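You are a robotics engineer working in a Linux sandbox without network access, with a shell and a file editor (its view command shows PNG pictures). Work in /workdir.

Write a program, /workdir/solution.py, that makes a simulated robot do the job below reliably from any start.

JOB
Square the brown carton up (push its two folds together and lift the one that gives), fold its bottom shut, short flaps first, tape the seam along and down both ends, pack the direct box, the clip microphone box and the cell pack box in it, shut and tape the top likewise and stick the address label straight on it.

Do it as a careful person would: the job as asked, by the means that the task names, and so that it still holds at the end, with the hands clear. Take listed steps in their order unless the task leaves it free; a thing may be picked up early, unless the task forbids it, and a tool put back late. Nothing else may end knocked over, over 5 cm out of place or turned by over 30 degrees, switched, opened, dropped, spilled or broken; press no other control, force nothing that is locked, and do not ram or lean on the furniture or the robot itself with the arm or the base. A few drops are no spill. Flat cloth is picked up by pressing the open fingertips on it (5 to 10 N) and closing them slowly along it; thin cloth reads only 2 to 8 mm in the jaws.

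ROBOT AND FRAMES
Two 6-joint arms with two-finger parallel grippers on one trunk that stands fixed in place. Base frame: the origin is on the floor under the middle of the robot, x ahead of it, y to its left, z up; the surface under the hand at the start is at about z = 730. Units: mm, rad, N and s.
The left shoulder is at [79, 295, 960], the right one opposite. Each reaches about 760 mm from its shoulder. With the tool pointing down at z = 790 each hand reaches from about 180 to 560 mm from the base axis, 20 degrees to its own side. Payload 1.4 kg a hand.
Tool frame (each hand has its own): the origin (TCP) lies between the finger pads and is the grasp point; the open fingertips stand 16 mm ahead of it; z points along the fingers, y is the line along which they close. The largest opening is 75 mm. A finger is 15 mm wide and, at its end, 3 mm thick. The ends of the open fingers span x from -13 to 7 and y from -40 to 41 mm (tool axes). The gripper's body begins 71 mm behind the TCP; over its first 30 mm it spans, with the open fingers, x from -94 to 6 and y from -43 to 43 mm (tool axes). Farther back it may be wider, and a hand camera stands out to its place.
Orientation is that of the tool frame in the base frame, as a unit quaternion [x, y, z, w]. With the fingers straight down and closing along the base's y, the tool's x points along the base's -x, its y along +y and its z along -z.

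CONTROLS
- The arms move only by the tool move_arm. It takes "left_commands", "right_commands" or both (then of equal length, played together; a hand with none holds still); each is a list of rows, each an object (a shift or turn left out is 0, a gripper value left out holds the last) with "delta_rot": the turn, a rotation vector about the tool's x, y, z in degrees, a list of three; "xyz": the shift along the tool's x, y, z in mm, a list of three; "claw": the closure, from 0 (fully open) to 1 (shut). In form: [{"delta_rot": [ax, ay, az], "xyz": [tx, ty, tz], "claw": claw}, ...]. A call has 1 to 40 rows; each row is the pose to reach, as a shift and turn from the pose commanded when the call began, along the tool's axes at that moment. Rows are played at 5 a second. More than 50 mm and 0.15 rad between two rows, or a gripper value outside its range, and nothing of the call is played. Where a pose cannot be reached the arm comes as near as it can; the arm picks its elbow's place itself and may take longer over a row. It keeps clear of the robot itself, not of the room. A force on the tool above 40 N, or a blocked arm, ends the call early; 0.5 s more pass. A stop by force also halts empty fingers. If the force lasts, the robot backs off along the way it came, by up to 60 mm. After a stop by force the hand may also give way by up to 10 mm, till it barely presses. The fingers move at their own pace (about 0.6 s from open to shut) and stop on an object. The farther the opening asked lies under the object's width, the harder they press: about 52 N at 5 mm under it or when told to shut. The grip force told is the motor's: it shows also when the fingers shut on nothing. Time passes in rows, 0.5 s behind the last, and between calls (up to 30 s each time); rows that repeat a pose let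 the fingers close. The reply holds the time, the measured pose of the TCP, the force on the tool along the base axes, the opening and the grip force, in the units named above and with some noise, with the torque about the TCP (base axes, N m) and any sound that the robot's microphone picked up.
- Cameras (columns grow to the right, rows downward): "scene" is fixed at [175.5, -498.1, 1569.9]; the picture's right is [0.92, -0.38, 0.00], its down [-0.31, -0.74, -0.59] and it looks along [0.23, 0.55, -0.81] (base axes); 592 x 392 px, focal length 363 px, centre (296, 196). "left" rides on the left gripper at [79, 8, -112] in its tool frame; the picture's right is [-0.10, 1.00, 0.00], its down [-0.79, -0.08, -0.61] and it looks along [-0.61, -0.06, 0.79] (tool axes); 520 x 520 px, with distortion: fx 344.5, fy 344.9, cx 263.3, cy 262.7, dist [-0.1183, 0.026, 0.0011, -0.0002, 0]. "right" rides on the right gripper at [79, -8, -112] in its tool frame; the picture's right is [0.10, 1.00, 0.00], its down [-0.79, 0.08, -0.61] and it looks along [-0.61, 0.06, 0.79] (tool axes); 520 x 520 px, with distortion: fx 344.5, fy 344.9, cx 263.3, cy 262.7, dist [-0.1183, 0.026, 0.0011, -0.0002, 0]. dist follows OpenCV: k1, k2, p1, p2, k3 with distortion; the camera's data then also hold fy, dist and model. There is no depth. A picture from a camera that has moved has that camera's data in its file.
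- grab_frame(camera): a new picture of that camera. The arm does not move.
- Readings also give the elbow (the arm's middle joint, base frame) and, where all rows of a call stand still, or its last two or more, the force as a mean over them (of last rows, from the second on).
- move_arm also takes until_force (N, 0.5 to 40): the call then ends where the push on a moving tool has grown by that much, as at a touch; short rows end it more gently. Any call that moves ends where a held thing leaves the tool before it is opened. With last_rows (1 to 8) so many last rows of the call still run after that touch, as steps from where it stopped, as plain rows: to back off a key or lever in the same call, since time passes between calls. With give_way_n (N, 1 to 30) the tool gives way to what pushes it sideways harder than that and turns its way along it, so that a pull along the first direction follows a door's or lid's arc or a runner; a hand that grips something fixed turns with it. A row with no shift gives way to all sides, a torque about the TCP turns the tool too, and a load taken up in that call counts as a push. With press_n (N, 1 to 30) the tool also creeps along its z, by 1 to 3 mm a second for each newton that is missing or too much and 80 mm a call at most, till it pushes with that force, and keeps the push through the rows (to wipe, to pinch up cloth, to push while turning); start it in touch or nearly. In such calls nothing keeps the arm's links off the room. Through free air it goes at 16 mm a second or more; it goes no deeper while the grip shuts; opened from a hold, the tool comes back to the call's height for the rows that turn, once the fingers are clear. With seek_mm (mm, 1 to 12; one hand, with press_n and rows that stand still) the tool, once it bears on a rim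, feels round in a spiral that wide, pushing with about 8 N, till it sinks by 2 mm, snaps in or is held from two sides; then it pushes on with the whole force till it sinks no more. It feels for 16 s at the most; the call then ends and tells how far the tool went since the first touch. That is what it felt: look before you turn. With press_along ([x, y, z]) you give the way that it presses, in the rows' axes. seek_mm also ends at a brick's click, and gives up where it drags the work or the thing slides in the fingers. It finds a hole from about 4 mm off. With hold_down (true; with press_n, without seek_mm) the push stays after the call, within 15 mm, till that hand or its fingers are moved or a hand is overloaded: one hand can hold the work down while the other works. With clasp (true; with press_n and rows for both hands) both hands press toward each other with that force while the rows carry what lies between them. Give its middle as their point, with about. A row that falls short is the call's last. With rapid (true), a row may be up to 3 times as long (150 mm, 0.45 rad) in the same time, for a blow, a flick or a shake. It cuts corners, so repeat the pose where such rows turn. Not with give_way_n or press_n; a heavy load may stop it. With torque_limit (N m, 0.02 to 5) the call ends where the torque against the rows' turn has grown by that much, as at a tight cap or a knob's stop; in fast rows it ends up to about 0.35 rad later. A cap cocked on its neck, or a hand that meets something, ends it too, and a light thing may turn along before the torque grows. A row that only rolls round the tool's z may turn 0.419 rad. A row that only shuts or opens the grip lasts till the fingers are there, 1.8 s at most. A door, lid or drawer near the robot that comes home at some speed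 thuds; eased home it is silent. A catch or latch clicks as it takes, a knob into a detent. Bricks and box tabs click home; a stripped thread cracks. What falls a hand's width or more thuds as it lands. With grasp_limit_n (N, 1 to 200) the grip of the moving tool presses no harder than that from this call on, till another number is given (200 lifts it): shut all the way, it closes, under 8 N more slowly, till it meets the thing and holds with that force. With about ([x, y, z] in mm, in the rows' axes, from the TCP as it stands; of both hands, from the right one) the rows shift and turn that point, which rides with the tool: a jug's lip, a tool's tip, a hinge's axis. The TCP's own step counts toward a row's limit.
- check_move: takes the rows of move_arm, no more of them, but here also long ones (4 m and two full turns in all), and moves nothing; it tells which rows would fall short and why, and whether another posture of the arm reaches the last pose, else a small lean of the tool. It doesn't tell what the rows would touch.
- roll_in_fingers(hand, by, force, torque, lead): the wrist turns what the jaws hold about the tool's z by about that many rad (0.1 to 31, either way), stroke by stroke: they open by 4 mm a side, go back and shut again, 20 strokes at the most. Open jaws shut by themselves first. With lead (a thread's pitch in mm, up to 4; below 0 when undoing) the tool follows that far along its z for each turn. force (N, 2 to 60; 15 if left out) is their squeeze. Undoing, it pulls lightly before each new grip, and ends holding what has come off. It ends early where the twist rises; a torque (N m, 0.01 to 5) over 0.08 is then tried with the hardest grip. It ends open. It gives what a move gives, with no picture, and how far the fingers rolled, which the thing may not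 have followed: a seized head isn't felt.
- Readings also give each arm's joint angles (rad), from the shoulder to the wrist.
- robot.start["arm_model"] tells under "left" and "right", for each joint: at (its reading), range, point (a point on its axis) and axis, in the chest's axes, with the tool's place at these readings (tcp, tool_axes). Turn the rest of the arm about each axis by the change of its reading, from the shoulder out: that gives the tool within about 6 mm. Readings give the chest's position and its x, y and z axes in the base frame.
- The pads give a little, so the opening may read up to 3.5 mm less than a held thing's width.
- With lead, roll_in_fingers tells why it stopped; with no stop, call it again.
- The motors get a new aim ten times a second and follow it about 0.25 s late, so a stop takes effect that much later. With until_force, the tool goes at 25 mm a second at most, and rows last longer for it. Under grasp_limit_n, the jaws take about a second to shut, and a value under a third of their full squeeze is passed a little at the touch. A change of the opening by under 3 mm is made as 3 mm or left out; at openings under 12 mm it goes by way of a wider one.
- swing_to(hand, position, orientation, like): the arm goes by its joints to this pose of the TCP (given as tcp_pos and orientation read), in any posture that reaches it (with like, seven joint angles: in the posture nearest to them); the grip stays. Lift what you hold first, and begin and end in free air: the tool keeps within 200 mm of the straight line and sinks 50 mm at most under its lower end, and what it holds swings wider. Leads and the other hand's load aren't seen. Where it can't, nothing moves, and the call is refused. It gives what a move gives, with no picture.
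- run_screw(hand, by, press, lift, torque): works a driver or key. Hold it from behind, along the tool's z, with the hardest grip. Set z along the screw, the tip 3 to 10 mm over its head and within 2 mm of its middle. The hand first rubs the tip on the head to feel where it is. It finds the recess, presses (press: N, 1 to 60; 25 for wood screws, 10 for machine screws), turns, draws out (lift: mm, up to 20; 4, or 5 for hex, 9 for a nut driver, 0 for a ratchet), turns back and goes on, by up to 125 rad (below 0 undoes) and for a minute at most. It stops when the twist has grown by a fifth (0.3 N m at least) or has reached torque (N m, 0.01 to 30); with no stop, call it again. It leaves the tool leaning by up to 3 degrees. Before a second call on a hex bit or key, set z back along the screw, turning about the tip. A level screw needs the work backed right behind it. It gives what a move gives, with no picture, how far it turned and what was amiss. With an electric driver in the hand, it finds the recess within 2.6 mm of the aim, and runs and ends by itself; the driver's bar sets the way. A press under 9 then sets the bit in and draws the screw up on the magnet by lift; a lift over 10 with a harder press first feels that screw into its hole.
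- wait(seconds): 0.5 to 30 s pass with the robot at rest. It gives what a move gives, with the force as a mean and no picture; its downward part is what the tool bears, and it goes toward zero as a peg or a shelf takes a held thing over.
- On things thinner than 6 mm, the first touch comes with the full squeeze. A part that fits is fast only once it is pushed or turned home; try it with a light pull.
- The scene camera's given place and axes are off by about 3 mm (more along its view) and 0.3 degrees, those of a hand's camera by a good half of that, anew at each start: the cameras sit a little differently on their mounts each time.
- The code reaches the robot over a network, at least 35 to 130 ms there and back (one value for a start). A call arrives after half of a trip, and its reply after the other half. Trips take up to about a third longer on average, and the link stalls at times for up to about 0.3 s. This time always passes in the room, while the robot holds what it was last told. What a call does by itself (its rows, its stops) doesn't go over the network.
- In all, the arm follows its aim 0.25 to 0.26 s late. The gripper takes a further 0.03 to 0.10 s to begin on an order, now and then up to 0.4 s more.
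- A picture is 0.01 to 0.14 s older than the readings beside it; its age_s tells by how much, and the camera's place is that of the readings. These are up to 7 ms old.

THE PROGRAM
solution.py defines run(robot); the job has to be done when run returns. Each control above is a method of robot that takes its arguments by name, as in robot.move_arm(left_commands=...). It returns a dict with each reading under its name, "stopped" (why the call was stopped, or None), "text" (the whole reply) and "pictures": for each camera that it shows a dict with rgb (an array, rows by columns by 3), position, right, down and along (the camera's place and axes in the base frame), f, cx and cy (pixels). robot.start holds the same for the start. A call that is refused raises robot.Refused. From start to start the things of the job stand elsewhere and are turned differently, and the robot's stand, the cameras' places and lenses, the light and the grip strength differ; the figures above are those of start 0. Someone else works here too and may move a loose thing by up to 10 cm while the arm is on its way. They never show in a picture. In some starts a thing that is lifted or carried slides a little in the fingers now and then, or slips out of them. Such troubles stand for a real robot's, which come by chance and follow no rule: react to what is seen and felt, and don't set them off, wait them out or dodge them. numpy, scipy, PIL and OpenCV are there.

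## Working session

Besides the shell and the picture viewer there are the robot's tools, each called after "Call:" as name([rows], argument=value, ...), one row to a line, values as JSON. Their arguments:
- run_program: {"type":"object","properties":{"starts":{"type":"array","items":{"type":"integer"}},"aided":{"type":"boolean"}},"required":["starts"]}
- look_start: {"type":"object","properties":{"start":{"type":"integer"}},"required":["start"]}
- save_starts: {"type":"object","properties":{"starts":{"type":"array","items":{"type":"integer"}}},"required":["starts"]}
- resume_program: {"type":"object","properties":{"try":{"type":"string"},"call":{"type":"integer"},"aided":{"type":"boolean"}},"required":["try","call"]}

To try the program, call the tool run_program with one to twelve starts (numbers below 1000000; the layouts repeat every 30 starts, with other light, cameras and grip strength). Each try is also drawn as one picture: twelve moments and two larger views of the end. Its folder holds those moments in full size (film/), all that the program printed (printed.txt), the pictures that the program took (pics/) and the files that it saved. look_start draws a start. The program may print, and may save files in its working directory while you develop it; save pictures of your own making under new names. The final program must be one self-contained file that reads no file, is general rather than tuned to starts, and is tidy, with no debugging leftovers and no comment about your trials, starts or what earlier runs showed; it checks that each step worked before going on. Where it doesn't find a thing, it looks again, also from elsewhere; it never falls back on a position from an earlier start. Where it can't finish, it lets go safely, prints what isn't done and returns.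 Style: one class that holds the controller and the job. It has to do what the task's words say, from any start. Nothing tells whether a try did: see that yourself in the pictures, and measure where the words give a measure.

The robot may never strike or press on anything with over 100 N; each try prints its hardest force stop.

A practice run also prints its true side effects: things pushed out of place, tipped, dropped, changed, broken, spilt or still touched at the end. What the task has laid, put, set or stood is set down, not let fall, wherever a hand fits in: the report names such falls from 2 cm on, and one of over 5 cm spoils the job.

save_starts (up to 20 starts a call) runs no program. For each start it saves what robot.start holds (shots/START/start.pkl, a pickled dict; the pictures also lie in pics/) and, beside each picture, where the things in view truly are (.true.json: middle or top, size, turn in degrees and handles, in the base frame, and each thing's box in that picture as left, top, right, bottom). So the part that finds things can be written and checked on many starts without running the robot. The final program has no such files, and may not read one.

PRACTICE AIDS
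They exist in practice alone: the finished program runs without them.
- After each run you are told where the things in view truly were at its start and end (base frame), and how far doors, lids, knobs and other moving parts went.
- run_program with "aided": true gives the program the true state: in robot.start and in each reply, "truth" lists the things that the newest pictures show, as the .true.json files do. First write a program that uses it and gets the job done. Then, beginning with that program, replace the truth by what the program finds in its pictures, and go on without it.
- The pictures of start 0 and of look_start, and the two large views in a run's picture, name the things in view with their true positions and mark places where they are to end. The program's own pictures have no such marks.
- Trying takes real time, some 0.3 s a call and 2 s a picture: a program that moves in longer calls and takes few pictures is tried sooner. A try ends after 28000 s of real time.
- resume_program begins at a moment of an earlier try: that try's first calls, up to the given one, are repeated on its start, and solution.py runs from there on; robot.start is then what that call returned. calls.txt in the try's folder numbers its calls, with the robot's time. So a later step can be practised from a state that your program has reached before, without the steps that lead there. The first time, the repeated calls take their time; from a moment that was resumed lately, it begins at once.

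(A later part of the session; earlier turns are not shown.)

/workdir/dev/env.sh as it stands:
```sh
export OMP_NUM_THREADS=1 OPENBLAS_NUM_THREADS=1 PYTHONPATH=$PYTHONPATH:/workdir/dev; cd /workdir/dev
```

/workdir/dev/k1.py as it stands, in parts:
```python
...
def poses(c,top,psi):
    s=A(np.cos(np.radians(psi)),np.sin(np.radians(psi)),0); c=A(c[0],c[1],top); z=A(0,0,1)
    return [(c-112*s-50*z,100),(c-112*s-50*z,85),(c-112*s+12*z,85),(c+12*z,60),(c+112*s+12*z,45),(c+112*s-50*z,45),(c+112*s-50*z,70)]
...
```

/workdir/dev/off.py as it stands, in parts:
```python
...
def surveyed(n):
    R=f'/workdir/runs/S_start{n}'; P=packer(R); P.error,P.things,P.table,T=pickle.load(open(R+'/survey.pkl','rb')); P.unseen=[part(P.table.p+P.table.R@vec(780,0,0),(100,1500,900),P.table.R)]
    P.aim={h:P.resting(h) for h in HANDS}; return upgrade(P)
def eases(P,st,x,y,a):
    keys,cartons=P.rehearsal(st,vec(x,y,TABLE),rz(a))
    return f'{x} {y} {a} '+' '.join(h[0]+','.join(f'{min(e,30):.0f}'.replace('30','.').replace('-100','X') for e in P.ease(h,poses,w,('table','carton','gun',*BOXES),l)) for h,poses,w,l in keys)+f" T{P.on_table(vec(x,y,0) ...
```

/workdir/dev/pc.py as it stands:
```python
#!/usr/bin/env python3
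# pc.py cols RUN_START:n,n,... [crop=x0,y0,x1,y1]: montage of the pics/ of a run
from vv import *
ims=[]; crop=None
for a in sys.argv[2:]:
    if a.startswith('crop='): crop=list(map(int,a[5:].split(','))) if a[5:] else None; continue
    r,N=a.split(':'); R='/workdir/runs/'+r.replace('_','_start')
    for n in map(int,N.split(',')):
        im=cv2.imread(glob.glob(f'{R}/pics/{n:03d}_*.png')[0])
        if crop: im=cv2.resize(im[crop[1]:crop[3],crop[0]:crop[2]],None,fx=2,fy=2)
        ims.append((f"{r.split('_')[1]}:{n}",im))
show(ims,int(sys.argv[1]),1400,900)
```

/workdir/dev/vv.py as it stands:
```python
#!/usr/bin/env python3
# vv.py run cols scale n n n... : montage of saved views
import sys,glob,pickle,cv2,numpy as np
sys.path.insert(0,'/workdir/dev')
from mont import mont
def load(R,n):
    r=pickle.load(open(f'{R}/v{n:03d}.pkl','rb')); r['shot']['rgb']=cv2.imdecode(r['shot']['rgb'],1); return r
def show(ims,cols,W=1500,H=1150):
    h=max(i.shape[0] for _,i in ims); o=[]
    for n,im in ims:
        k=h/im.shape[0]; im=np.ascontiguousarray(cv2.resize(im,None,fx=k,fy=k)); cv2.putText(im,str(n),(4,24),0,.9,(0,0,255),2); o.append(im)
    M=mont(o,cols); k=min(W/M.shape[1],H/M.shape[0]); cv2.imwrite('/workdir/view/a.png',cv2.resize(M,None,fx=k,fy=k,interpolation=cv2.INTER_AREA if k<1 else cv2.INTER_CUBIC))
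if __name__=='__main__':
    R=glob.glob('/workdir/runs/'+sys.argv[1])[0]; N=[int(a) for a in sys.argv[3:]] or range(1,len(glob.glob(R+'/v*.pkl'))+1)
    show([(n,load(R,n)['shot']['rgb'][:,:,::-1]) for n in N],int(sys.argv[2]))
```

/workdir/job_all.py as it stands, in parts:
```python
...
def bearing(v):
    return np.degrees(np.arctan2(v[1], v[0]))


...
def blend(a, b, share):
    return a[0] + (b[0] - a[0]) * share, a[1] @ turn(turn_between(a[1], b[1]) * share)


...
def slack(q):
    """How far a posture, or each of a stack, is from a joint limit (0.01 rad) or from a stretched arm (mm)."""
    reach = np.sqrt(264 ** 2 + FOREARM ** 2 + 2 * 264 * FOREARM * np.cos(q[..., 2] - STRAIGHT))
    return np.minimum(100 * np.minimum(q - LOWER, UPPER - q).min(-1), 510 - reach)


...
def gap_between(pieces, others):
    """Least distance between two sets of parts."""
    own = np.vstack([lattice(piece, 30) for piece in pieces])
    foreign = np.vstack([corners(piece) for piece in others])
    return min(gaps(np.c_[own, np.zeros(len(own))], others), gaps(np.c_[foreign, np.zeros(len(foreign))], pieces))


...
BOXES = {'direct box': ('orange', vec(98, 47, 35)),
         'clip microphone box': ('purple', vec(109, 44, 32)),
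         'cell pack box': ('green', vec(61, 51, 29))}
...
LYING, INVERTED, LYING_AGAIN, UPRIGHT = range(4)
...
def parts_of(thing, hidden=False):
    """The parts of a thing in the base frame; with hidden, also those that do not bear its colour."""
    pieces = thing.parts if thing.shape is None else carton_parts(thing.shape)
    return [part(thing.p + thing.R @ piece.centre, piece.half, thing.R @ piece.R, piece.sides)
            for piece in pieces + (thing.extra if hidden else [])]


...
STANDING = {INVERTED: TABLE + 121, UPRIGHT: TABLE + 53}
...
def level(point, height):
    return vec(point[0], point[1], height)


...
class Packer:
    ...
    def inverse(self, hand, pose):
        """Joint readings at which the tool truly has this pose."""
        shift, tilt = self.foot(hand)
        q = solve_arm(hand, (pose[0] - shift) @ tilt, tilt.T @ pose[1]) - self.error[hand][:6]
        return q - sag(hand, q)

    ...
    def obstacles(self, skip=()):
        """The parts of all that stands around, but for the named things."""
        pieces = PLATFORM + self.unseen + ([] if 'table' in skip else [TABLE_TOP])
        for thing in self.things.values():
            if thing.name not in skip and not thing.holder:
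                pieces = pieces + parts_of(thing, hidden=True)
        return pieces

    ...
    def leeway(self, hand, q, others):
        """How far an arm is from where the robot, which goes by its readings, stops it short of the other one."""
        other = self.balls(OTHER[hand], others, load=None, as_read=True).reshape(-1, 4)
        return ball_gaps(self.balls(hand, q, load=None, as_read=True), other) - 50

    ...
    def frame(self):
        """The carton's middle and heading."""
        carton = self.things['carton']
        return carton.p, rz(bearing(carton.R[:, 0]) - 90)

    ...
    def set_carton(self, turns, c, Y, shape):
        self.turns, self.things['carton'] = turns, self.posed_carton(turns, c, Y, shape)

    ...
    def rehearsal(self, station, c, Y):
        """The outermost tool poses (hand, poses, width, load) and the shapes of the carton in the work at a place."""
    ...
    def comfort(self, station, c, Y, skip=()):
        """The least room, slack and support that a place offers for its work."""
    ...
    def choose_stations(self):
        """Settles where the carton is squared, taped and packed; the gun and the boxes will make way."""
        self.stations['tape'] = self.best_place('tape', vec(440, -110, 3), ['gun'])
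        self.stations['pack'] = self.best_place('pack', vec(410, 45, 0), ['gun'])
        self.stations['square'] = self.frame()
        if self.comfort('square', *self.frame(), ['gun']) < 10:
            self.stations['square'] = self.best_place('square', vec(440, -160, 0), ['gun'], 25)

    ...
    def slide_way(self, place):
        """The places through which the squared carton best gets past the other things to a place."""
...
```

View /workdir/view/a.png

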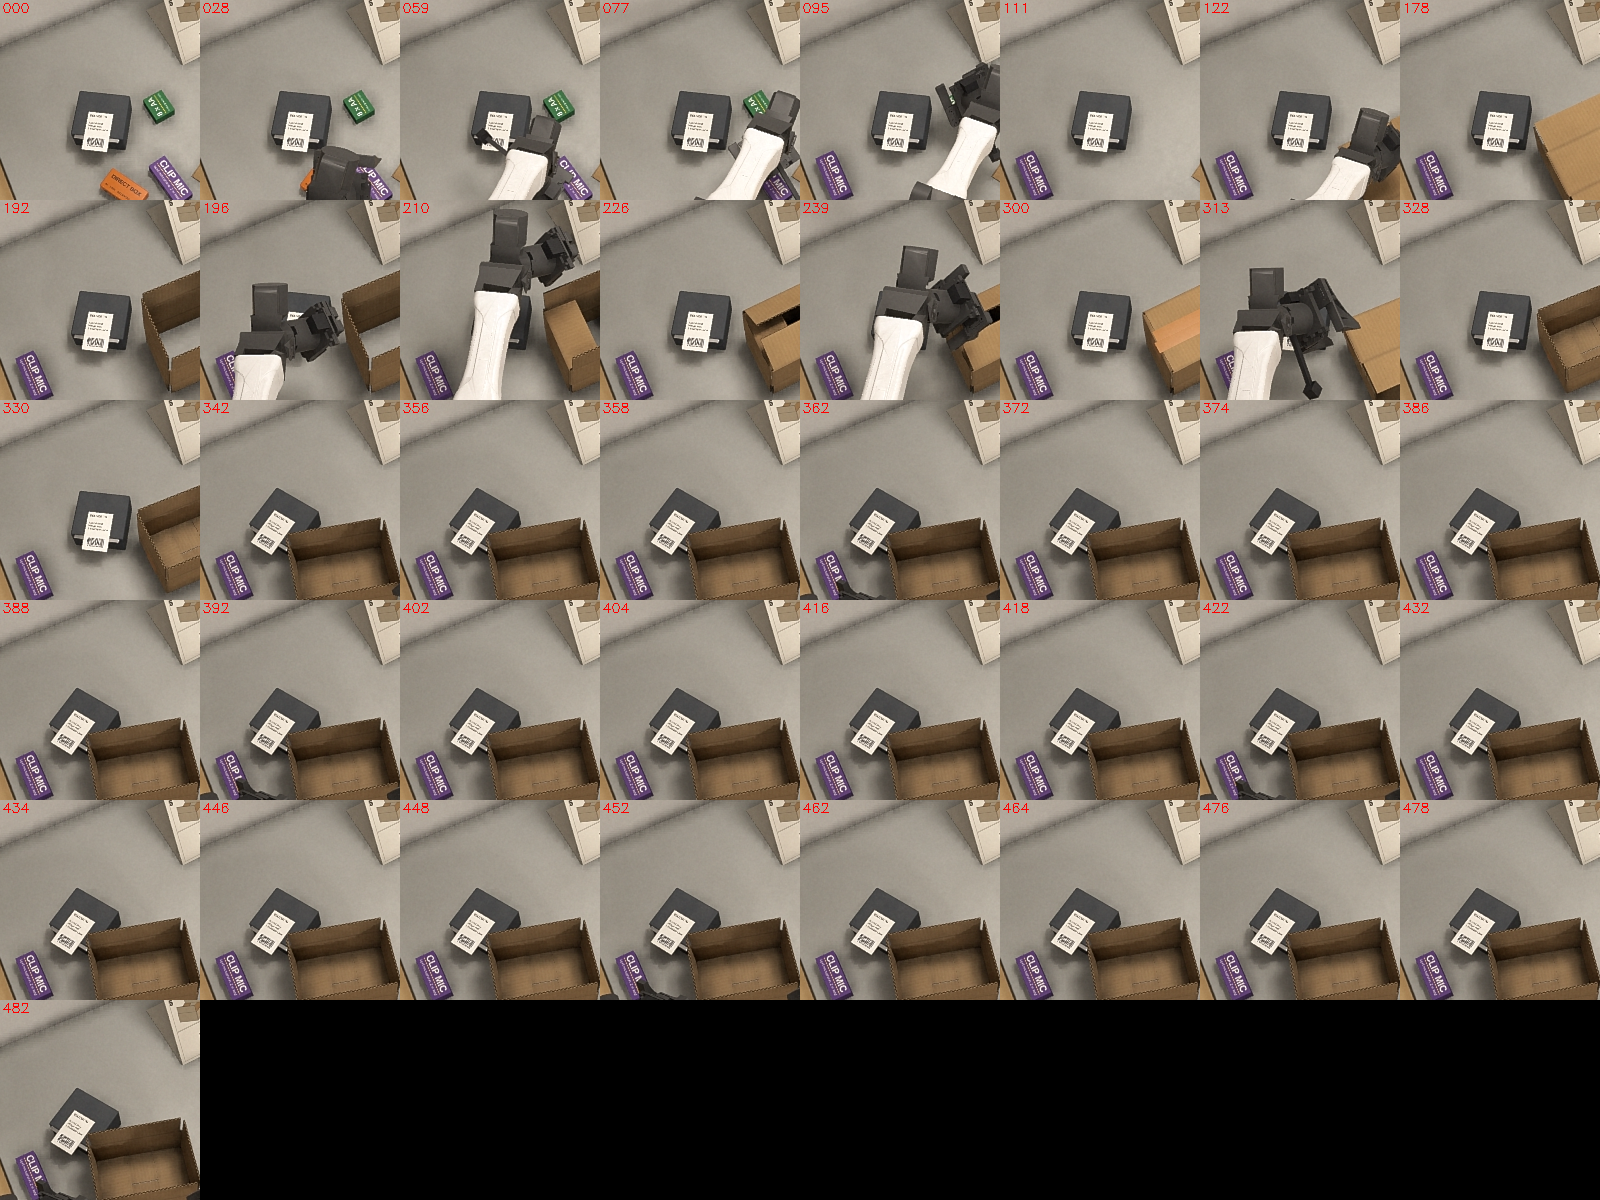

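```bash
cd /workdir; . dev/env.sh; ls /workdir/runs/097_start113/pics | grep png | sed 's/.png//' | awk -F_ '$1>=322 && $1<=360' | tr '\n' ' '; ls /workdir/runs/097_start113/film; python3 pc.py 3 097_113:330,331,332,342,343,356; cat > /tmp/p.py <<'E'
from off import *
R=[r for r in glob.glob(f'/workdir/runs/S_start*') if int(r.split('start')[-1])%30==23][0]; n=int(R.split('start')[-1]); print(R)
P=surveyed(n); P.choose_stations()
for k,(c,Y) in P.stations.items(): print(k,c,bearing(Y[:,0]),P.comfort(k,c,Y,['gun']))
print(P.things['feeder'].p,bearing(P.things['feeder'].R[:,0]),P.table.p,bearing(P.table.R[:,0]))
c,Y=P.stations['tape']
P.set_carton(UPRIGHT,level(c,STANDING[UPRIGHT]),Y,np.r_[90,[90]*4,0,0,0,0])
for b in BOXES: del P.things[b]
del P.things['gun']; P.things['gun']=surveyed(n).things['gun']
way=P.slide_way(P.stations['pack']); st=P.frame()
for a,b in zip([st]+way,way):
    for s in np.linspace(0,1,7):
        c,Y=blend(a,b,s); keys,cartons=P.rehearsal('slide',c,Y)
        q={h:P.inverse(h,poses[0]) for h,poses,w,l in keys}
        print(c,round(bearing(Y[:,0])),round(P.comfort('slide',c,Y)),eases(P,'slide',*c[:2].round(),round(bearing(Y[:,0]))),'gap',round(gap_between(parts_of(cartons[0]),P.obstacles(('table','carton')))),'leeway',round(float(P.leeway('left',q['left'],q['right']))),[round(float(slack(x)),1) for x in q.values()])
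E
python3 /tmp/p.py
```

```text
328_scene 329_scene 330_scene 333_scene 334_left 335_right 342_scene 343_left 344_right 347_scene 348_left 349_right 356_scene 357_scene 358_scene 359_scene 00_0s.png
01_230s.png
02_476s.png
03_665s.png
04_718s.png
05_746s.png
06_799s.png
07_825s.png
08_851s.png
09_864s.png
10_879s.png
11_907s.png
/workdir/runs/S_start53
tape [ 422. -119.  730.] -3.0000000000000004 4.627019154090881
pack [392.  36. 730.] 0.0 10.87557922473286
square [ 386. -115.  730.] 9.0 6.9181078414228345
[569.2  46.2 767.5] -122.26707679653585 [194.4 295.4 730. ] 0.0007274098345647311
[ 422. -119.  783.] -3 19 422.0 -119.0 -3 l. r19 T228 gap 34 leeway 48 [60.3, 18.9]
[ 417.  -106.1  778.6] -3 16 417.0 -106.0 -3 l. r16 T223 gap 25 leeway 48 [54.9, 16.3]
[412.  -93.2 774.2] -2 14 412.0 -93.0 -2 l. r15 T218 gap 17 leeway 48 [49.6, 14.1]
[407.  -80.2 769.8] -2 10 407.0 -80.0 -2 l. r13 T213 gap 10 leeway 47 [44.4, 12.3]
[402.  -67.3 765.3] -2 11 402.0 -67.0 -2 l29 r11 T208 gap 15 leeway 47 [39.3, 10.9]
[397.  -54.4 760.9] -2 10 397.0 -54.0 -2 l24 r10 T203 gap 21 leeway 47 [34.3, 9.9]
[392.  -41.5 756.5] -1 8 392.0 -42.0 -1 l16 r10 T198 gap 13 leeway 47 [29.5, 9.3]
[392.  -41.5 756.5] -1 8 392.0 -42.0 -1 l16 r10 T198 gap 13 leeway 47 [29.5, 9.3]
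[392.  -28.6 752.1] -1 9 392.0 -29.0 -1 l16 r10 T198 gap 12 leeway 47 [26.6, 11.0]
[392.  -15.7 747.7] -1 10 392.0 -16.0 -1 l16 r10 T198 gap 13 leeway 47 [23.8, 13.0]
[392.   -2.8 743.2] -1 10 392.0 -3.0 -1 l16 r10 T198 gap 13 leeway 47 [21.3, 15.2]
[392.   10.2 738.8] 0 11 392.0 10.0 0 l13 r13 T198 gap 13 leeway 46 [19.0, 17.8]
[392.   23.1 734.4] 0 12 392.0 23.0 0 l13 r13 T198 gap 14 leeway 46 [17.0, 20.5]
[392.  36. 730.] 0 13 392.0 36.0 0 l13 r13 T198 gap 14 leeway 46 [15.3, 23.5]
[392.  36. 730.] 0 13 392.0 36.0 0 l13 r13 T198 gap 14 leeway 46 [15.3, 23.5]
[392.  36. 730.] 0 13 392.0 36.0 0 l13 r13 T198 gap 14 leeway 46 [15.3, 23.5]
[392.  36. 730.] 0 13 392.0 36.0 0 l13 r13 T198 gap 14 leeway 46 [15.3, 23.5]
[392.  36. 730.] 0 13 392.0 36.0 0 l13 r13 T198 gap 14 leeway 46 [15.3, 23.5]
[392.  36. 730.] 0 13 392.0 36.0 0 l13 r13 T198 gap 14 leeway 46 [15.3, 23.5]
[392.  36. 730.] 0 13 392.0 36.0 0 l13 r13 T198 gap 14 leeway 46 [15.3, 23.5]
[392.  36. 730.] 0 13 392.0 36.0 0 l13 r13 T198 gap 14 leeway 46 [15.3, 23.5]Traceback (most recent call last):
  File "/workdir/dev/pc.py", line 9, in <module>
    im=cv2.imread(glob.glob(f'{R}/pics/{n:03d}_*.png')[0])
                  ~~~~~~~~~~~~~~~~~~~~~~~~~~~~~~~~~~~~^^^
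IndexError: list index out of range
```

View /workdir/view/a.png

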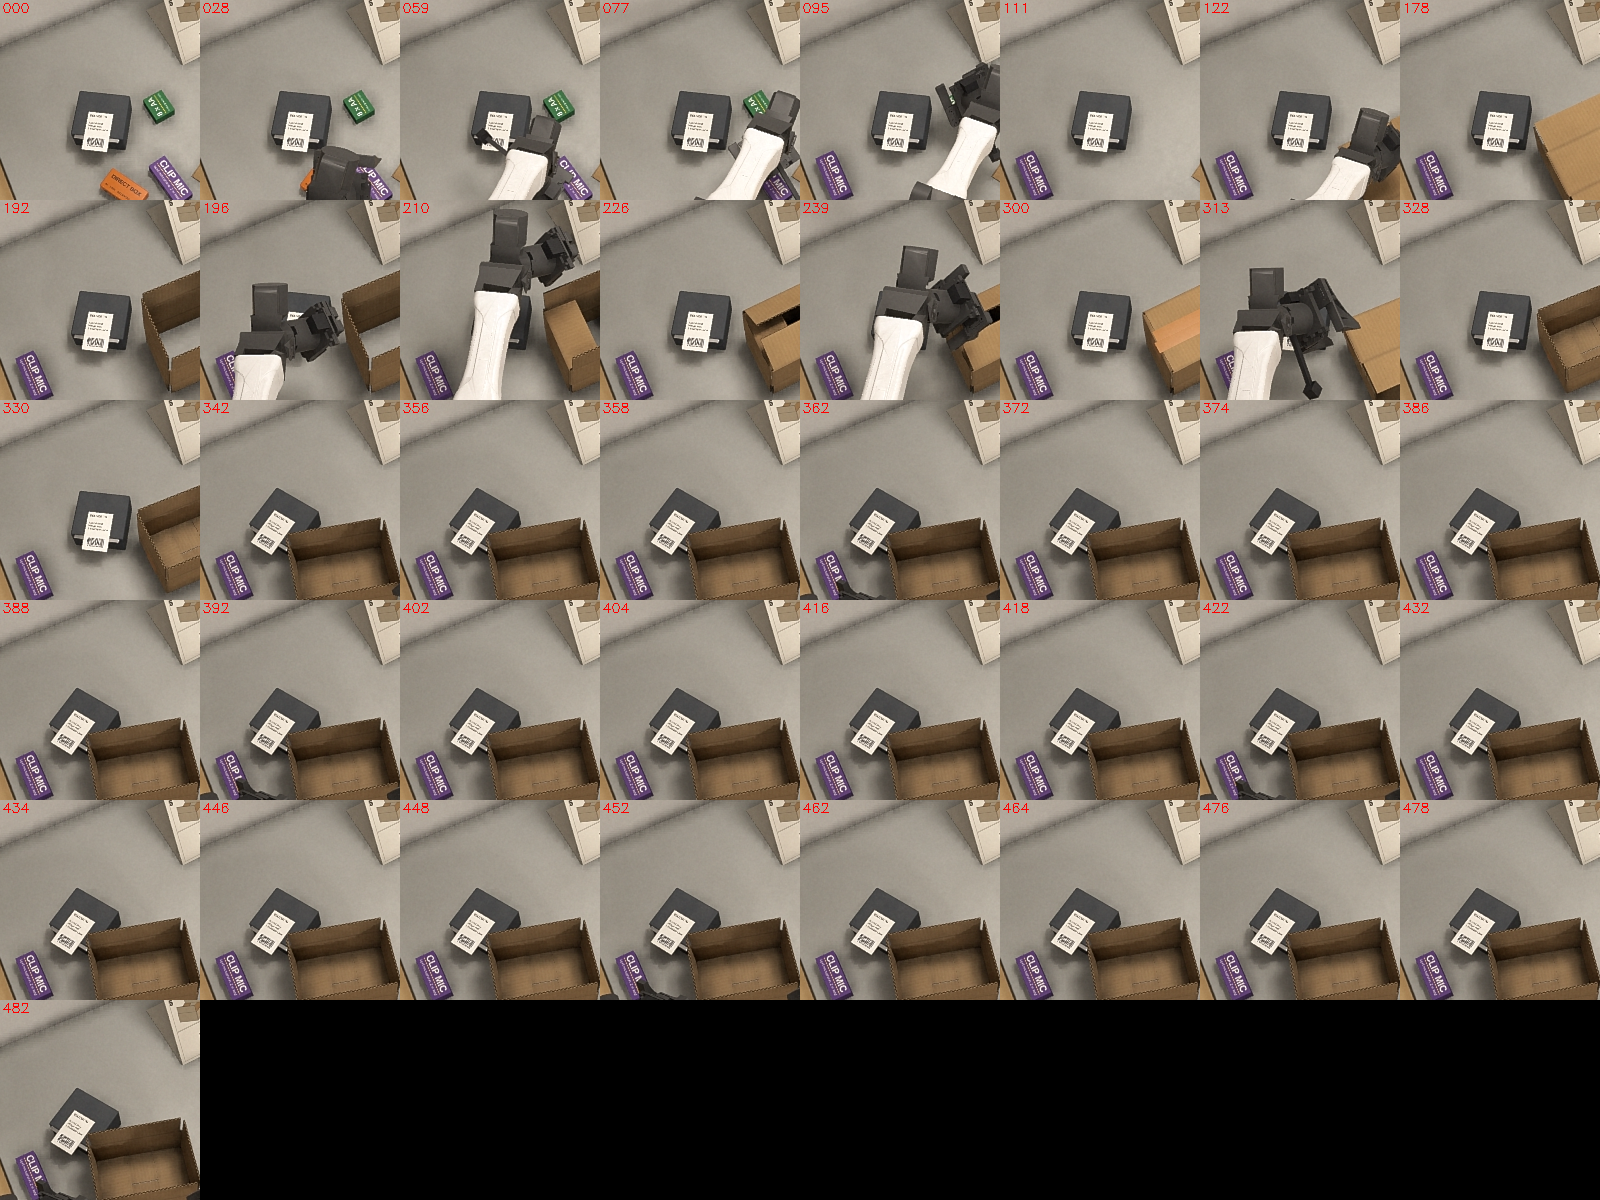

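```bash
cd /workdir; grep -h "EXTRA" runs/0[89]*/log.txt | grep -i "reach" | sed 's/^\[[0-9]*\] //' | cut -c1-330 | sed 's/[0-9]\+/N/g' | sort | uniq -c | sort -rn | head -20; grep -n -B6 -A3 "not come to its aim" runs/089_start42/log.txt | cut -c1-330 | head -30; sed -n 125,305p src/a_geometry.py
```

```text
      9 EXTRA {'left hand out of reach, approached as far as the arm can': 'row N (row N: the arm would meet the other arm; short by N.N mm and N.N rad)'} ['tape', 'f', 'lay_tape', 'travel', 'follow']
      8 EXTRA {'right hand out of reach, approached as far as the arm can': 'row N (row N: the arm would meet the other arm; short by N.N mm and N.N rad)'} ['f', 'recover', 'let_go', 'back_off', 'move']
      7 EXTRA {'right hand out of reach, approached as far as the arm can': "row N (row N: the arm would meet the robot's body; short by N.N mm and N.N rad)"} ['f', 'slide', 'clasp', 'move_both', 'move']
      6 EXTRA {'left hand out of reach, approached as far as the arm can': 'row N (row N: the arm would meet the other arm; short by N.N mm and N.N rad)'} ['f', 'recover', 'let_go', 'back_off', 'move']
      3 EXTRA {'right hand out of reach, approached as far as the arm can': 'row N (row N: the arm would meet the other arm; short by N.N mm and N.N rad)'} ['f', 'lay_tape', 'roll', 'roll', 'move']
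      2 EXTRA {'right hand out of reach, approached as far as the arm can': "row N (row N: the arm would meet the robot's body; short by N.N mm and N.N rad)"} ['clasp', 'approach', 'gather', 'travel', 'follow']
      2 EXTRA {'left hand out of reach, approached as far as the arm can': 'row N (row N: the arm would meet the other arm; short by N.N mm and N.N rad)'} ['f', 'tape', 'f', 'lay_tape', 'move']
      2 EXTRA {'left hand out of reach, approached as far as the arm can': 'row N (row N: joint N at its end (N is at the shoulder); short by N.N mm and N.N rad)'} ['turn_to', 'f', 'tip_by_clasp', 'move_both', 'move']
      2 EXTRA {'left hand out of reach, approached as far as the arm can': "row N (row N: the arm would meet the robot's body; short by N.N mm and N.N rad)"} ['f', 'tip_by_clasp', 'clasp', 'move_both', 'move']
      1 EXTRA {'right hand out of reach, approached as far as the arm can': 'row N (row N: the arm would meet the other arm; short by N.N mm and N.N rad)'} ['attempt', 'run', 'let_go', 'back_off', 'move']
      1 EXTRA {'right hand out of reach, approached as far as the arm can': "row N (row N: the arm would meet the robot's body; short by N.N mm and N.N rad)"} ['bring', 'f', 'slide', 'move_both', 'move']
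      1 EXTRA {'left hand out of reach, approached as far as the arm can': 'row N (row N: joint N at its end (N is at the shoulder); short by N.N mm and N.N rad)'} ['f', 'tip_by_flap', 'rest', 'travel', 'follow']
74-[680]  see carton s110,l111,r112 ok m0.80 d0.8 (383 42 783) y-4 s86 e(-2 -1 1)(0 0 -1) a87 b90/90/?/90 t-0/0/-1/1
75-[680] slide (375 45 730)
76-[686] EXTRA {'right hand out of reach, approached as far as the arm can': "row 1 (row 1: the arm would meet the robot's body; short by 19.0 mm and 0.0 rad)"} ['clasp', 'approach', 'gather', 'travel', 'follow']
77-[689] EXTRA {'right hand out of reach, approached as far as the arm can': "row 1 (row 1: the arm would meet the robot's body; short by 25.0 mm and 0.07 rad)"} ['clasp', 'approach', 'gather', 'travel', 'follow']
78-[692]  see carton s113,l114,r115 ok m0.87 d0.9 (383 42 783) y-3 s86 e(-3 -1 1)(0 0 0) a87 b90/90/?/90 t-0/0/-1/1
79-[694] EXTRA {'right hand out of reach, approached as far as the arm can': "row 1 (row 1: the arm would meet the robot's body; short by 6.0 mm and 0.0 rad)"} ['f', 'slide', 'clasp', 'move_both', 'move']
80:[694] TROUBLE the right hand has not come to its aim ['pack', 'bring', 'f', 'slide', 'clasp', 'move_both', 'move']
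81:Trying to pack the boxes: the right hand has not come to its aim.
82-[694] recover
83-[707]  see carton s117 ok m0.96 d1.5 (381 43 783) y-3 s87
84-[707]  see carton s118 ok m0.97 d1.4 (381 43 783) y-3 s87
85-[707]  see carton s119 ok m0.97 d1.4 (381 43 783) y-3 s87
86-[707]  see carton s120 ok m0.96 d1.4 (381 43 783) y-3 s87
87-[707] slide (375 45 730)
88-[719]  see carton s121,l122,r123 ok m0.82 d0.9 (380 43 783) y-5 s85 e(-5 0 1)(0 0 -1) a87 b90/90/?/90 t-0/0/-1/1
89-[721] EXTRA {'right hand out of reach, approached as far as the arm can': "row 1 (row 1: the arm would meet the robot's body; short by 6.0 mm and 0.0 rad)"} ['f', 'slide', 'clasp', 'move_both', 'move']
90:[721] TROUBLE the right hand has not come to its aim ['pack', 'bring', 'f', 'slide', 'clasp', 'move_both', 'move']
91:Trying to pack the boxes: the right hand has not come to its aim.
92-[721] recover
93-[734]  see carton s125 ok m0.96 d1.4 (381 43 783) y-3 s87
94-[734]  see carton s126 ok m0.97 d1.4 (381 43 783) y-3 s87
95-[734]  see feeder s126 ok m0.76 d2.3 (541 145 768)
96-[734]  see carton s127 ok m0.95 d1.4 (381 43 783) y-3 s87
97-[734]  see carton s128 ok m0.95 d1.4 (381 43 783) y-3 s87
98-[734] slide (375 45 730)
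99-[746]  see carton s129,l130,r131 ok m0.81 d1.1 (381 43 783) y-3 s87 e(-4 0 1)(0 0 1) a87 b90/90/?/90 t-0/0/-1/1
100-[748] EXTRA {'right hand out of reach, approached as far as the arm can': "row 1 (row 1: the arm would meet the robot's body; short by 5.0 mm and 0.0 rad)"} ['f', 'slide', 'clasp', 'move_both', 'move']
101:[748] TROUBLE the right hand has not come to its aim ['pack', 'bring', 'f', 'slide', 'clasp', 'move_both', 'move']
102:Trying to pack the boxes: the right hand has not come to its aim.
103-[748] recover
STIFFNESS = vec(300, 300, 300, 13, 13.3, 10)
BENDING = vec(0, 1.3, 1.6, 3.7, 3.9, 6) / 1000
FLEX = 0.35
# Small turns that the tool may take where the arm does not reach a pose, with their angles.
LEANS = [(turn(np.radians(angle) * unit(vec(*axis))), angle) for angle in (1, 2, 3.5, 5, 7, 9, 12)
         for axis in itertools.product((-1, 0, 1), repeat=3) if any(axis)]
# Spread of what the readings miss: joint zeros, tilt and shift of the arm's foot, turn and shift of its camera.
ARM_SPREAD = np.r_[0.01, 0.01, 0.015, 0.05, 0.03, 0.03, 0.004, 0.01, 0.001, 14, 4, 4, [0.002] * 3, 1.2, 1.2, 2]
SCENE_SPREAD = np.r_[[0.004] * 3, 2, 2, 3]


def chain(hand, q):
    """Joint points, joint axes, TCP and tool axes of the nominal arm; q may be a stack of postures."""
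    s = SIDE[hand]
    a = np.moveaxis(np.degrees(q), -1, 0)
    yaw = rz(-s * a[0])
    upper = yaw @ ry(a[1])
    fore = upper @ ry(a[2] - 90)
    pitched = fore @ ry(a[3] - 90)
    swung = pitched @ rx(s * (a[4] - 90))
    R = swung @ rz(s * a[5]) @ DOWN
    shoulder = SHOULDER[hand] + yaw @ vec(20, 0, 0)
    elbow = shoulder + upper @ vec(0, 0, 264)
    knuckle = elbow + fore @ vec(245, 0, 60)
    wrist = knuckle + pitched @ vec(0, 0, -74)
    points = np.stack([SHOULDER[hand] + 0 * wrist, shoulder, elbow, knuckle, wrist, wrist], -2)
    axes = np.stack([-s * yaw[..., 2]] + [yaw[..., 1]] * 3 + [s * pitched[..., 0], s * swung[..., 2]], -2)
    return points, axes, wrist - R @ WRIST, R


def sag(hand, q):
    """How far the arm's own weight bends it at each joint, beyond what the motors read."""
    points, axes, p, R = chain(hand, q)
    masses = ((points[..., 2, :], 6, 2), (points[..., 3, :], 7, 3), (points[..., 4, :], 4, 5),
              (p + R @ vec(-5, 0, -72), 9, 6))
    lever = sum((centre[..., None, :] - points) * (weight * (np.arange(6) < joints))[:, None]
                for centre, weight, joints in masses) / 1000
    return BENDING * (axes[..., 1] * lever[..., 0] - axes[..., 0] * lever[..., 1])


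def solve_arm(hand, p, R):
    """Joint angles of the nominal arm for a pose or a stack of poses; beyond its reach the elbow passes its limit."""
    s = SIDE[hand]
    x, y, z = np.moveaxis(p + R @ WRIST - SHOULDER[hand], -1, 0)
    yaw = np.arctan2(y, x)
    M = rz(-np.degrees(yaw)) @ R @ DOWN
    swing = np.arcsin(np.clip(-M[..., 1, 2], -1, 1))
    pitch = np.arctan2(M[..., 0, 2], M[..., 2, 2])
    N = rx(-np.degrees(swing)) @ ry(-np.degrees(pitch)) @ M
    out, up = np.hypot(x, y) - 20 + 74 * np.sin(pitch), z + 74 * np.cos(pitch)
    bend = np.arccos(np.clip((out ** 2 + up ** 2 - 264 ** 2 - FOREARM ** 2) / (2 * 264 * FOREARM), -1, 1))
    q2 = np.arctan2(out, up) - np.arctan2(FOREARM * np.sin(bend), 264 + FOREARM * np.cos(bend))
    q3 = bend + STRAIGHT
    q4 = wrap(pitch + np.pi - q2 - q3, 2 * np.pi)
    q3 = q3 - np.maximum(np.hypot(out, up) - 264 - FOREARM, 0) / 100
    return np.stack([-s * yaw, q2, q3, q4, np.pi / 2 + s * swing, s * np.arctan2(N[..., 1, 0], N[..., 0, 0])], -1)


def slack(q):
    """How far a posture, or each of a stack, is from a joint limit (0.01 rad) or from a stretched arm (mm)."""
    reach = np.sqrt(264 ** 2 + FOREARM ** 2 + 2 * 264 * FOREARM * np.cos(q[..., 2] - STRAIGHT))
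    return np.minimum(100 * np.minimum(q - LOWER, UPPER - q).min(-1), 510 - reach)


def hand_balls(hand, width):
    """Balls that cover the fingers, the gripper and its camera, in the tool frame."""
    balls = [beads((x, -24, -88), (x, 24, -88), 24, 2) for x in (-72, -44, -16)]
    balls += [beads((-44, 0, -118), WRIST, 42, 3), beads((15, 0, -112), (50, 0, -112), 14, 2),
              [[79, 8 * SIDE[hand], -112, 22]]]
    for side, (along, count) in itertools.product((-1, 1), ((0, 2), (.12, 2), (.27, 3), (.5, 3), (.8, 3))):
        radius = max(3, 1.5 + 17 * along)
        y, z = side * (width / 2 + 1.5 + 17 * along), 13 - 81 * along
        balls.append(beads((6 - radius, y, z), (radius - 10 - 85 * along, y, z), radius, count))
    return np.vstack(balls)


# ----------------------------------------------------------------------------------------------- things

def part(centre, half, R=np.eye(3), sides=4):
    """A block, or with more sides a cylinder about its z."""
    return SimpleNamespace(centre=vec(*centre), half=vec(*half), R=R, sides=sides)


def corners(piece):
    angles = (np.arange(piece.sides) + 0.5) * 360 / piece.sides
    ring = np.c_[cos(angles), sin(angles)] * (np.sqrt(2) if piece.sides == 4 else 1.01)
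    local = np.vstack([np.c_[ring, np.full(piece.sides, z)] for z in (-1, 1)])
    return piece.centre + (local * piece.half) @ piece.R.T


def lattice(piece, spacing, inset=0.0):
    """Points that fill a part evenly."""
    spans = np.maximum(piece.half - inset, 0)
    local = np.array(list(itertools.product(*[np.linspace(-h, h, 1 + int(np.ceil(2 * h / spacing))) for h in spans])))
    if piece.sides > 4:
        local = local[np.linalg.norm(local[:, :2], axis=1) <= spans[0] * 1.05]
    return piece.centre + local @ piece.R.T


def gaps(balls, pieces):
    """Least distance between balls (..., n, 4) and parts, for each leading index."""
    R = np.array([piece.R for piece in pieces])
    centre = np.einsum('ki,kij->kj', [piece.centre for piece in pieces], R)
    local = (balls[..., :3] @ np.concatenate(R, 1)).reshape(balls.shape[:-1] + (-1, 3)) - centre
    beyond = np.abs(local) - np.array([piece.half for piece in pieces])
    outside = np.maximum(beyond, 0)
    distance = np.sqrt(np.einsum('...i,...i', outside, outside)) + np.minimum(beyond.max(-1), 0)
    return (distance.min(-1) - balls[..., 3]).min(-1)


def gap_between(pieces, others):
    """Least distance between two sets of parts."""
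    own = np.vstack([lattice(piece, 30) for piece in pieces])
    foreign = np.vstack([corners(piece) for piece in others])
    return min(gaps(np.c_[own, np.zeros(len(own))], others), gaps(np.c_[foreign, np.zeros(len(foreign))], pieces))


def ball_gaps(a, b):
    """Least distance between two sets of balls, for each leading index."""
    square = ((a[..., :3] ** 2).sum(-1)[..., None] + (b[..., :3] ** 2).sum(-1)[..., None, :]
              - 2 * a[..., :3] @ np.swapaxes(b[..., :3], -1, -2))
    return (np.sqrt(np.maximum(square, 0)) - a[..., 3:] - b[..., None, :, 3]).min((-1, -2))


BOXES = {'direct box': ('orange', vec(98, 47, 35)),
         'clip microphone box': ('purple', vec(109, 44, 32)),
         'cell pack box': ('green', vec(61, 51, 29))}
WEIGHTS = {'gun': 3.5, 'carton': 0.0, 'label': 0.0}
ROLLER = vec(141.5, -50.5, 0)
GUN = [part((38, 9, -0.5), (53, 53, 24), sides=20), part((-86.5, -18.5, 0), (17.5, 13, 62.5), ry(90), sides=8)]
GUN_HUB = lattice(part((0, 0, 24), (14, 14, 0)), 14)
GUN_NOSE = [part((95, -35, 0), (58, 27, 28))]
FEEDER = [part((0, 4, -0.5), (59.5, 55, 37))]
FEEDER_LIP = [part((0, -55, 35), (45, 4, 2)), part((0, -70, 30), (31, 16, 12))]
LABEL = [part((0, 0, 0), (28, 45, 0.3))]
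LABEL_ON_FEEDER = vec(0, -38, 37.5)
LEAFLET = [part((0, 0, 0), (2, 210, 148), ry(27))]
LEAFLET_STAND = [part((20, 0, -8), (20, 228, 148), ry(27))]
PLATFORM = [part((-125, 0, 430), (300, 450, 430)), part((0, 0, 1200), (80, 70, 500))]
TABLE_TOP = part((700, 0, TABLE - 200), (900, 1500, 200))

# The carton's own x runs along its seams, y from its front to its back wall and z from its bottom to its top.
# Its shape is the angle between its walls, then the angles of its flaps: two short and two long at each end.
SHEAR, BOTTOM, TOP = 0, 1, 5
ON_ITS_FRONT = np.array([[0.0, 0, 1], [1, 0, 0], [0, 1, 0]])
LYING, INVERTED, LYING_AGAIN, UPRIGHT = range(4)


def carton_parts(shape):
    across = vec(-cos(shape[SHEAR]), sin(shape[SHEAR]), 0)
    along = vec(1, 0, 0)
    walls = [(side * 100 * along, side * np.cross(across, UP), 70, 47) for side in (1, -1)]
    walls += [(side * 70 * across, side * vec(0, 1, 0), 102, 51) for side in (-1, 1)]
    pieces = []
    for index, (middle, out, length, height) in enumerate(walls):
        R = np.array([out, np.cross(UP, out), UP]).T
        pieces.append(part(middle + 2 * out, (2, length, height), R))
        for end, first in ((-1, BOTTOM), (1, TOP)):
            folded = R @ ry(-end * shape[first + index])
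            hinge = middle + 2 * out + end * height * UP
            pieces.append(part(hinge + end * 35 * folded[:, 2], (2, length - 3, 35), folded))
    return pieces


def parts_of(thing, hidden=False):
    """The parts of a thing in the base frame; with hidden, also those that do not bear its colour."""
    pieces = thing.parts if thing.shape is None else carton_parts(thing.shape)
    return [part(thing.p + thing.R @ piece.centre, piece.half, thing.R @ piece.R, piece.sides)
            for piece in pieces + (thing.extra if hidden else [])]


def points_of(thing):
    return np.vstack([corners(piece) for piece in parts_of(thing)])


def new_thing(name, colour, parts, height, shape=None, extra=()):
    """A thing on the table; balance is where its weight bears, in its own frame."""
    return SimpleNamespace(name=name, colour=colour, parts=parts, extra=list(extra), shape=shape,
                           weight=WEIGHTS.get(name, 1.5), balance=vec(25 * (name == 'gun'), 0, 0),
                           height=height, p=vec(0, 0, TABLE + height), R=np.eye(3), match=0.0, doubt=np.inf,
                           holder=None, grip=None, girth=0.0, origin=None)
```

```bash
cd /workdir; for f in runs/0[89]*/log.txt; do awk -v f=$f '/ take /{t=substr($1,2)+0; w=$3" "$4} /STOP.*held thing/{s=substr($1,2)+0; l=$0; sub(/.*one /,"",l); print f, w, s-t, l}' $f; done | sed 's/runs\///; s/\/log.txt//' | tr -d "'" | cut -c1-130; grep -c "held thing" runs/09[67]*/printed.txt | grep -v ":0"
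```

```text
082_start43 right gun 10 [f, tape, f, take, move]
082_start43 right gun 121 [tape, f, set_down, travel, follow]
082_start47 left cell 13 [f, pack_box, approach, travel, follow]
082_start49 left clip 12 [f, pack_box, f, take, move]
083_start47 right gun 15 [shut, f, tape, travel, follow]
083_start51 right gun 16 [shut, f, tape, travel, follow]
083_start51 right gun 12 [shut, f, tape, travel, follow]
083_start51 right gun 15 [shut, f, tape, travel, follow]
085_start47 left cell 12 [pack_box, approach, gather, travel, follow]
085_start51 left cell 14 [park, transfer, f, take, move]
085_start51 left cell 15 [park, transfer, f, take, move]
085_start51 right gun 12 [shut, f, tape, travel, follow]
085_start52 left clip 14 [transfer, f, set_down, travel, follow]
085_start52 right gun 15 [shut, f, tape, travel, follow]
086_start52 left cell 15 [transfer, f, set_down, travel, follow]
089_start51 left cell 13 [park, transfer, f, take, move]
089_start65 left cell 12 [f, pack_box, f, take, move]
092_start53 right gun 15 [shut, f, tape, travel, follow]
092_start78 left direct 13 [pack_box, approach, gather, travel, follow]
092_start80 left direct 35 [transfer, f, set_down, travel, follow]
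093_start57 right gun 16 [f, tape, travel, follow, follow]
093_start57 right gun 12 [f, tape, travel, follow, follow]
093_start57 right gun 15 [f, set_down, travel, follow, follow]
093_start58 shut and 984 [f, set_down, travel, follow, follow]
093_start69 right gun 31 [f, set_down, travel, follow, follow]
runs/096_start104/printed.txt:1
runs/096_start106/printed.txt:1
runs/096_start107/printed.txt:1
runs/097_start110/printed.txt:1
runs/097_start112/printed.txt:2
runs/097_start118/printed.txt:1
```

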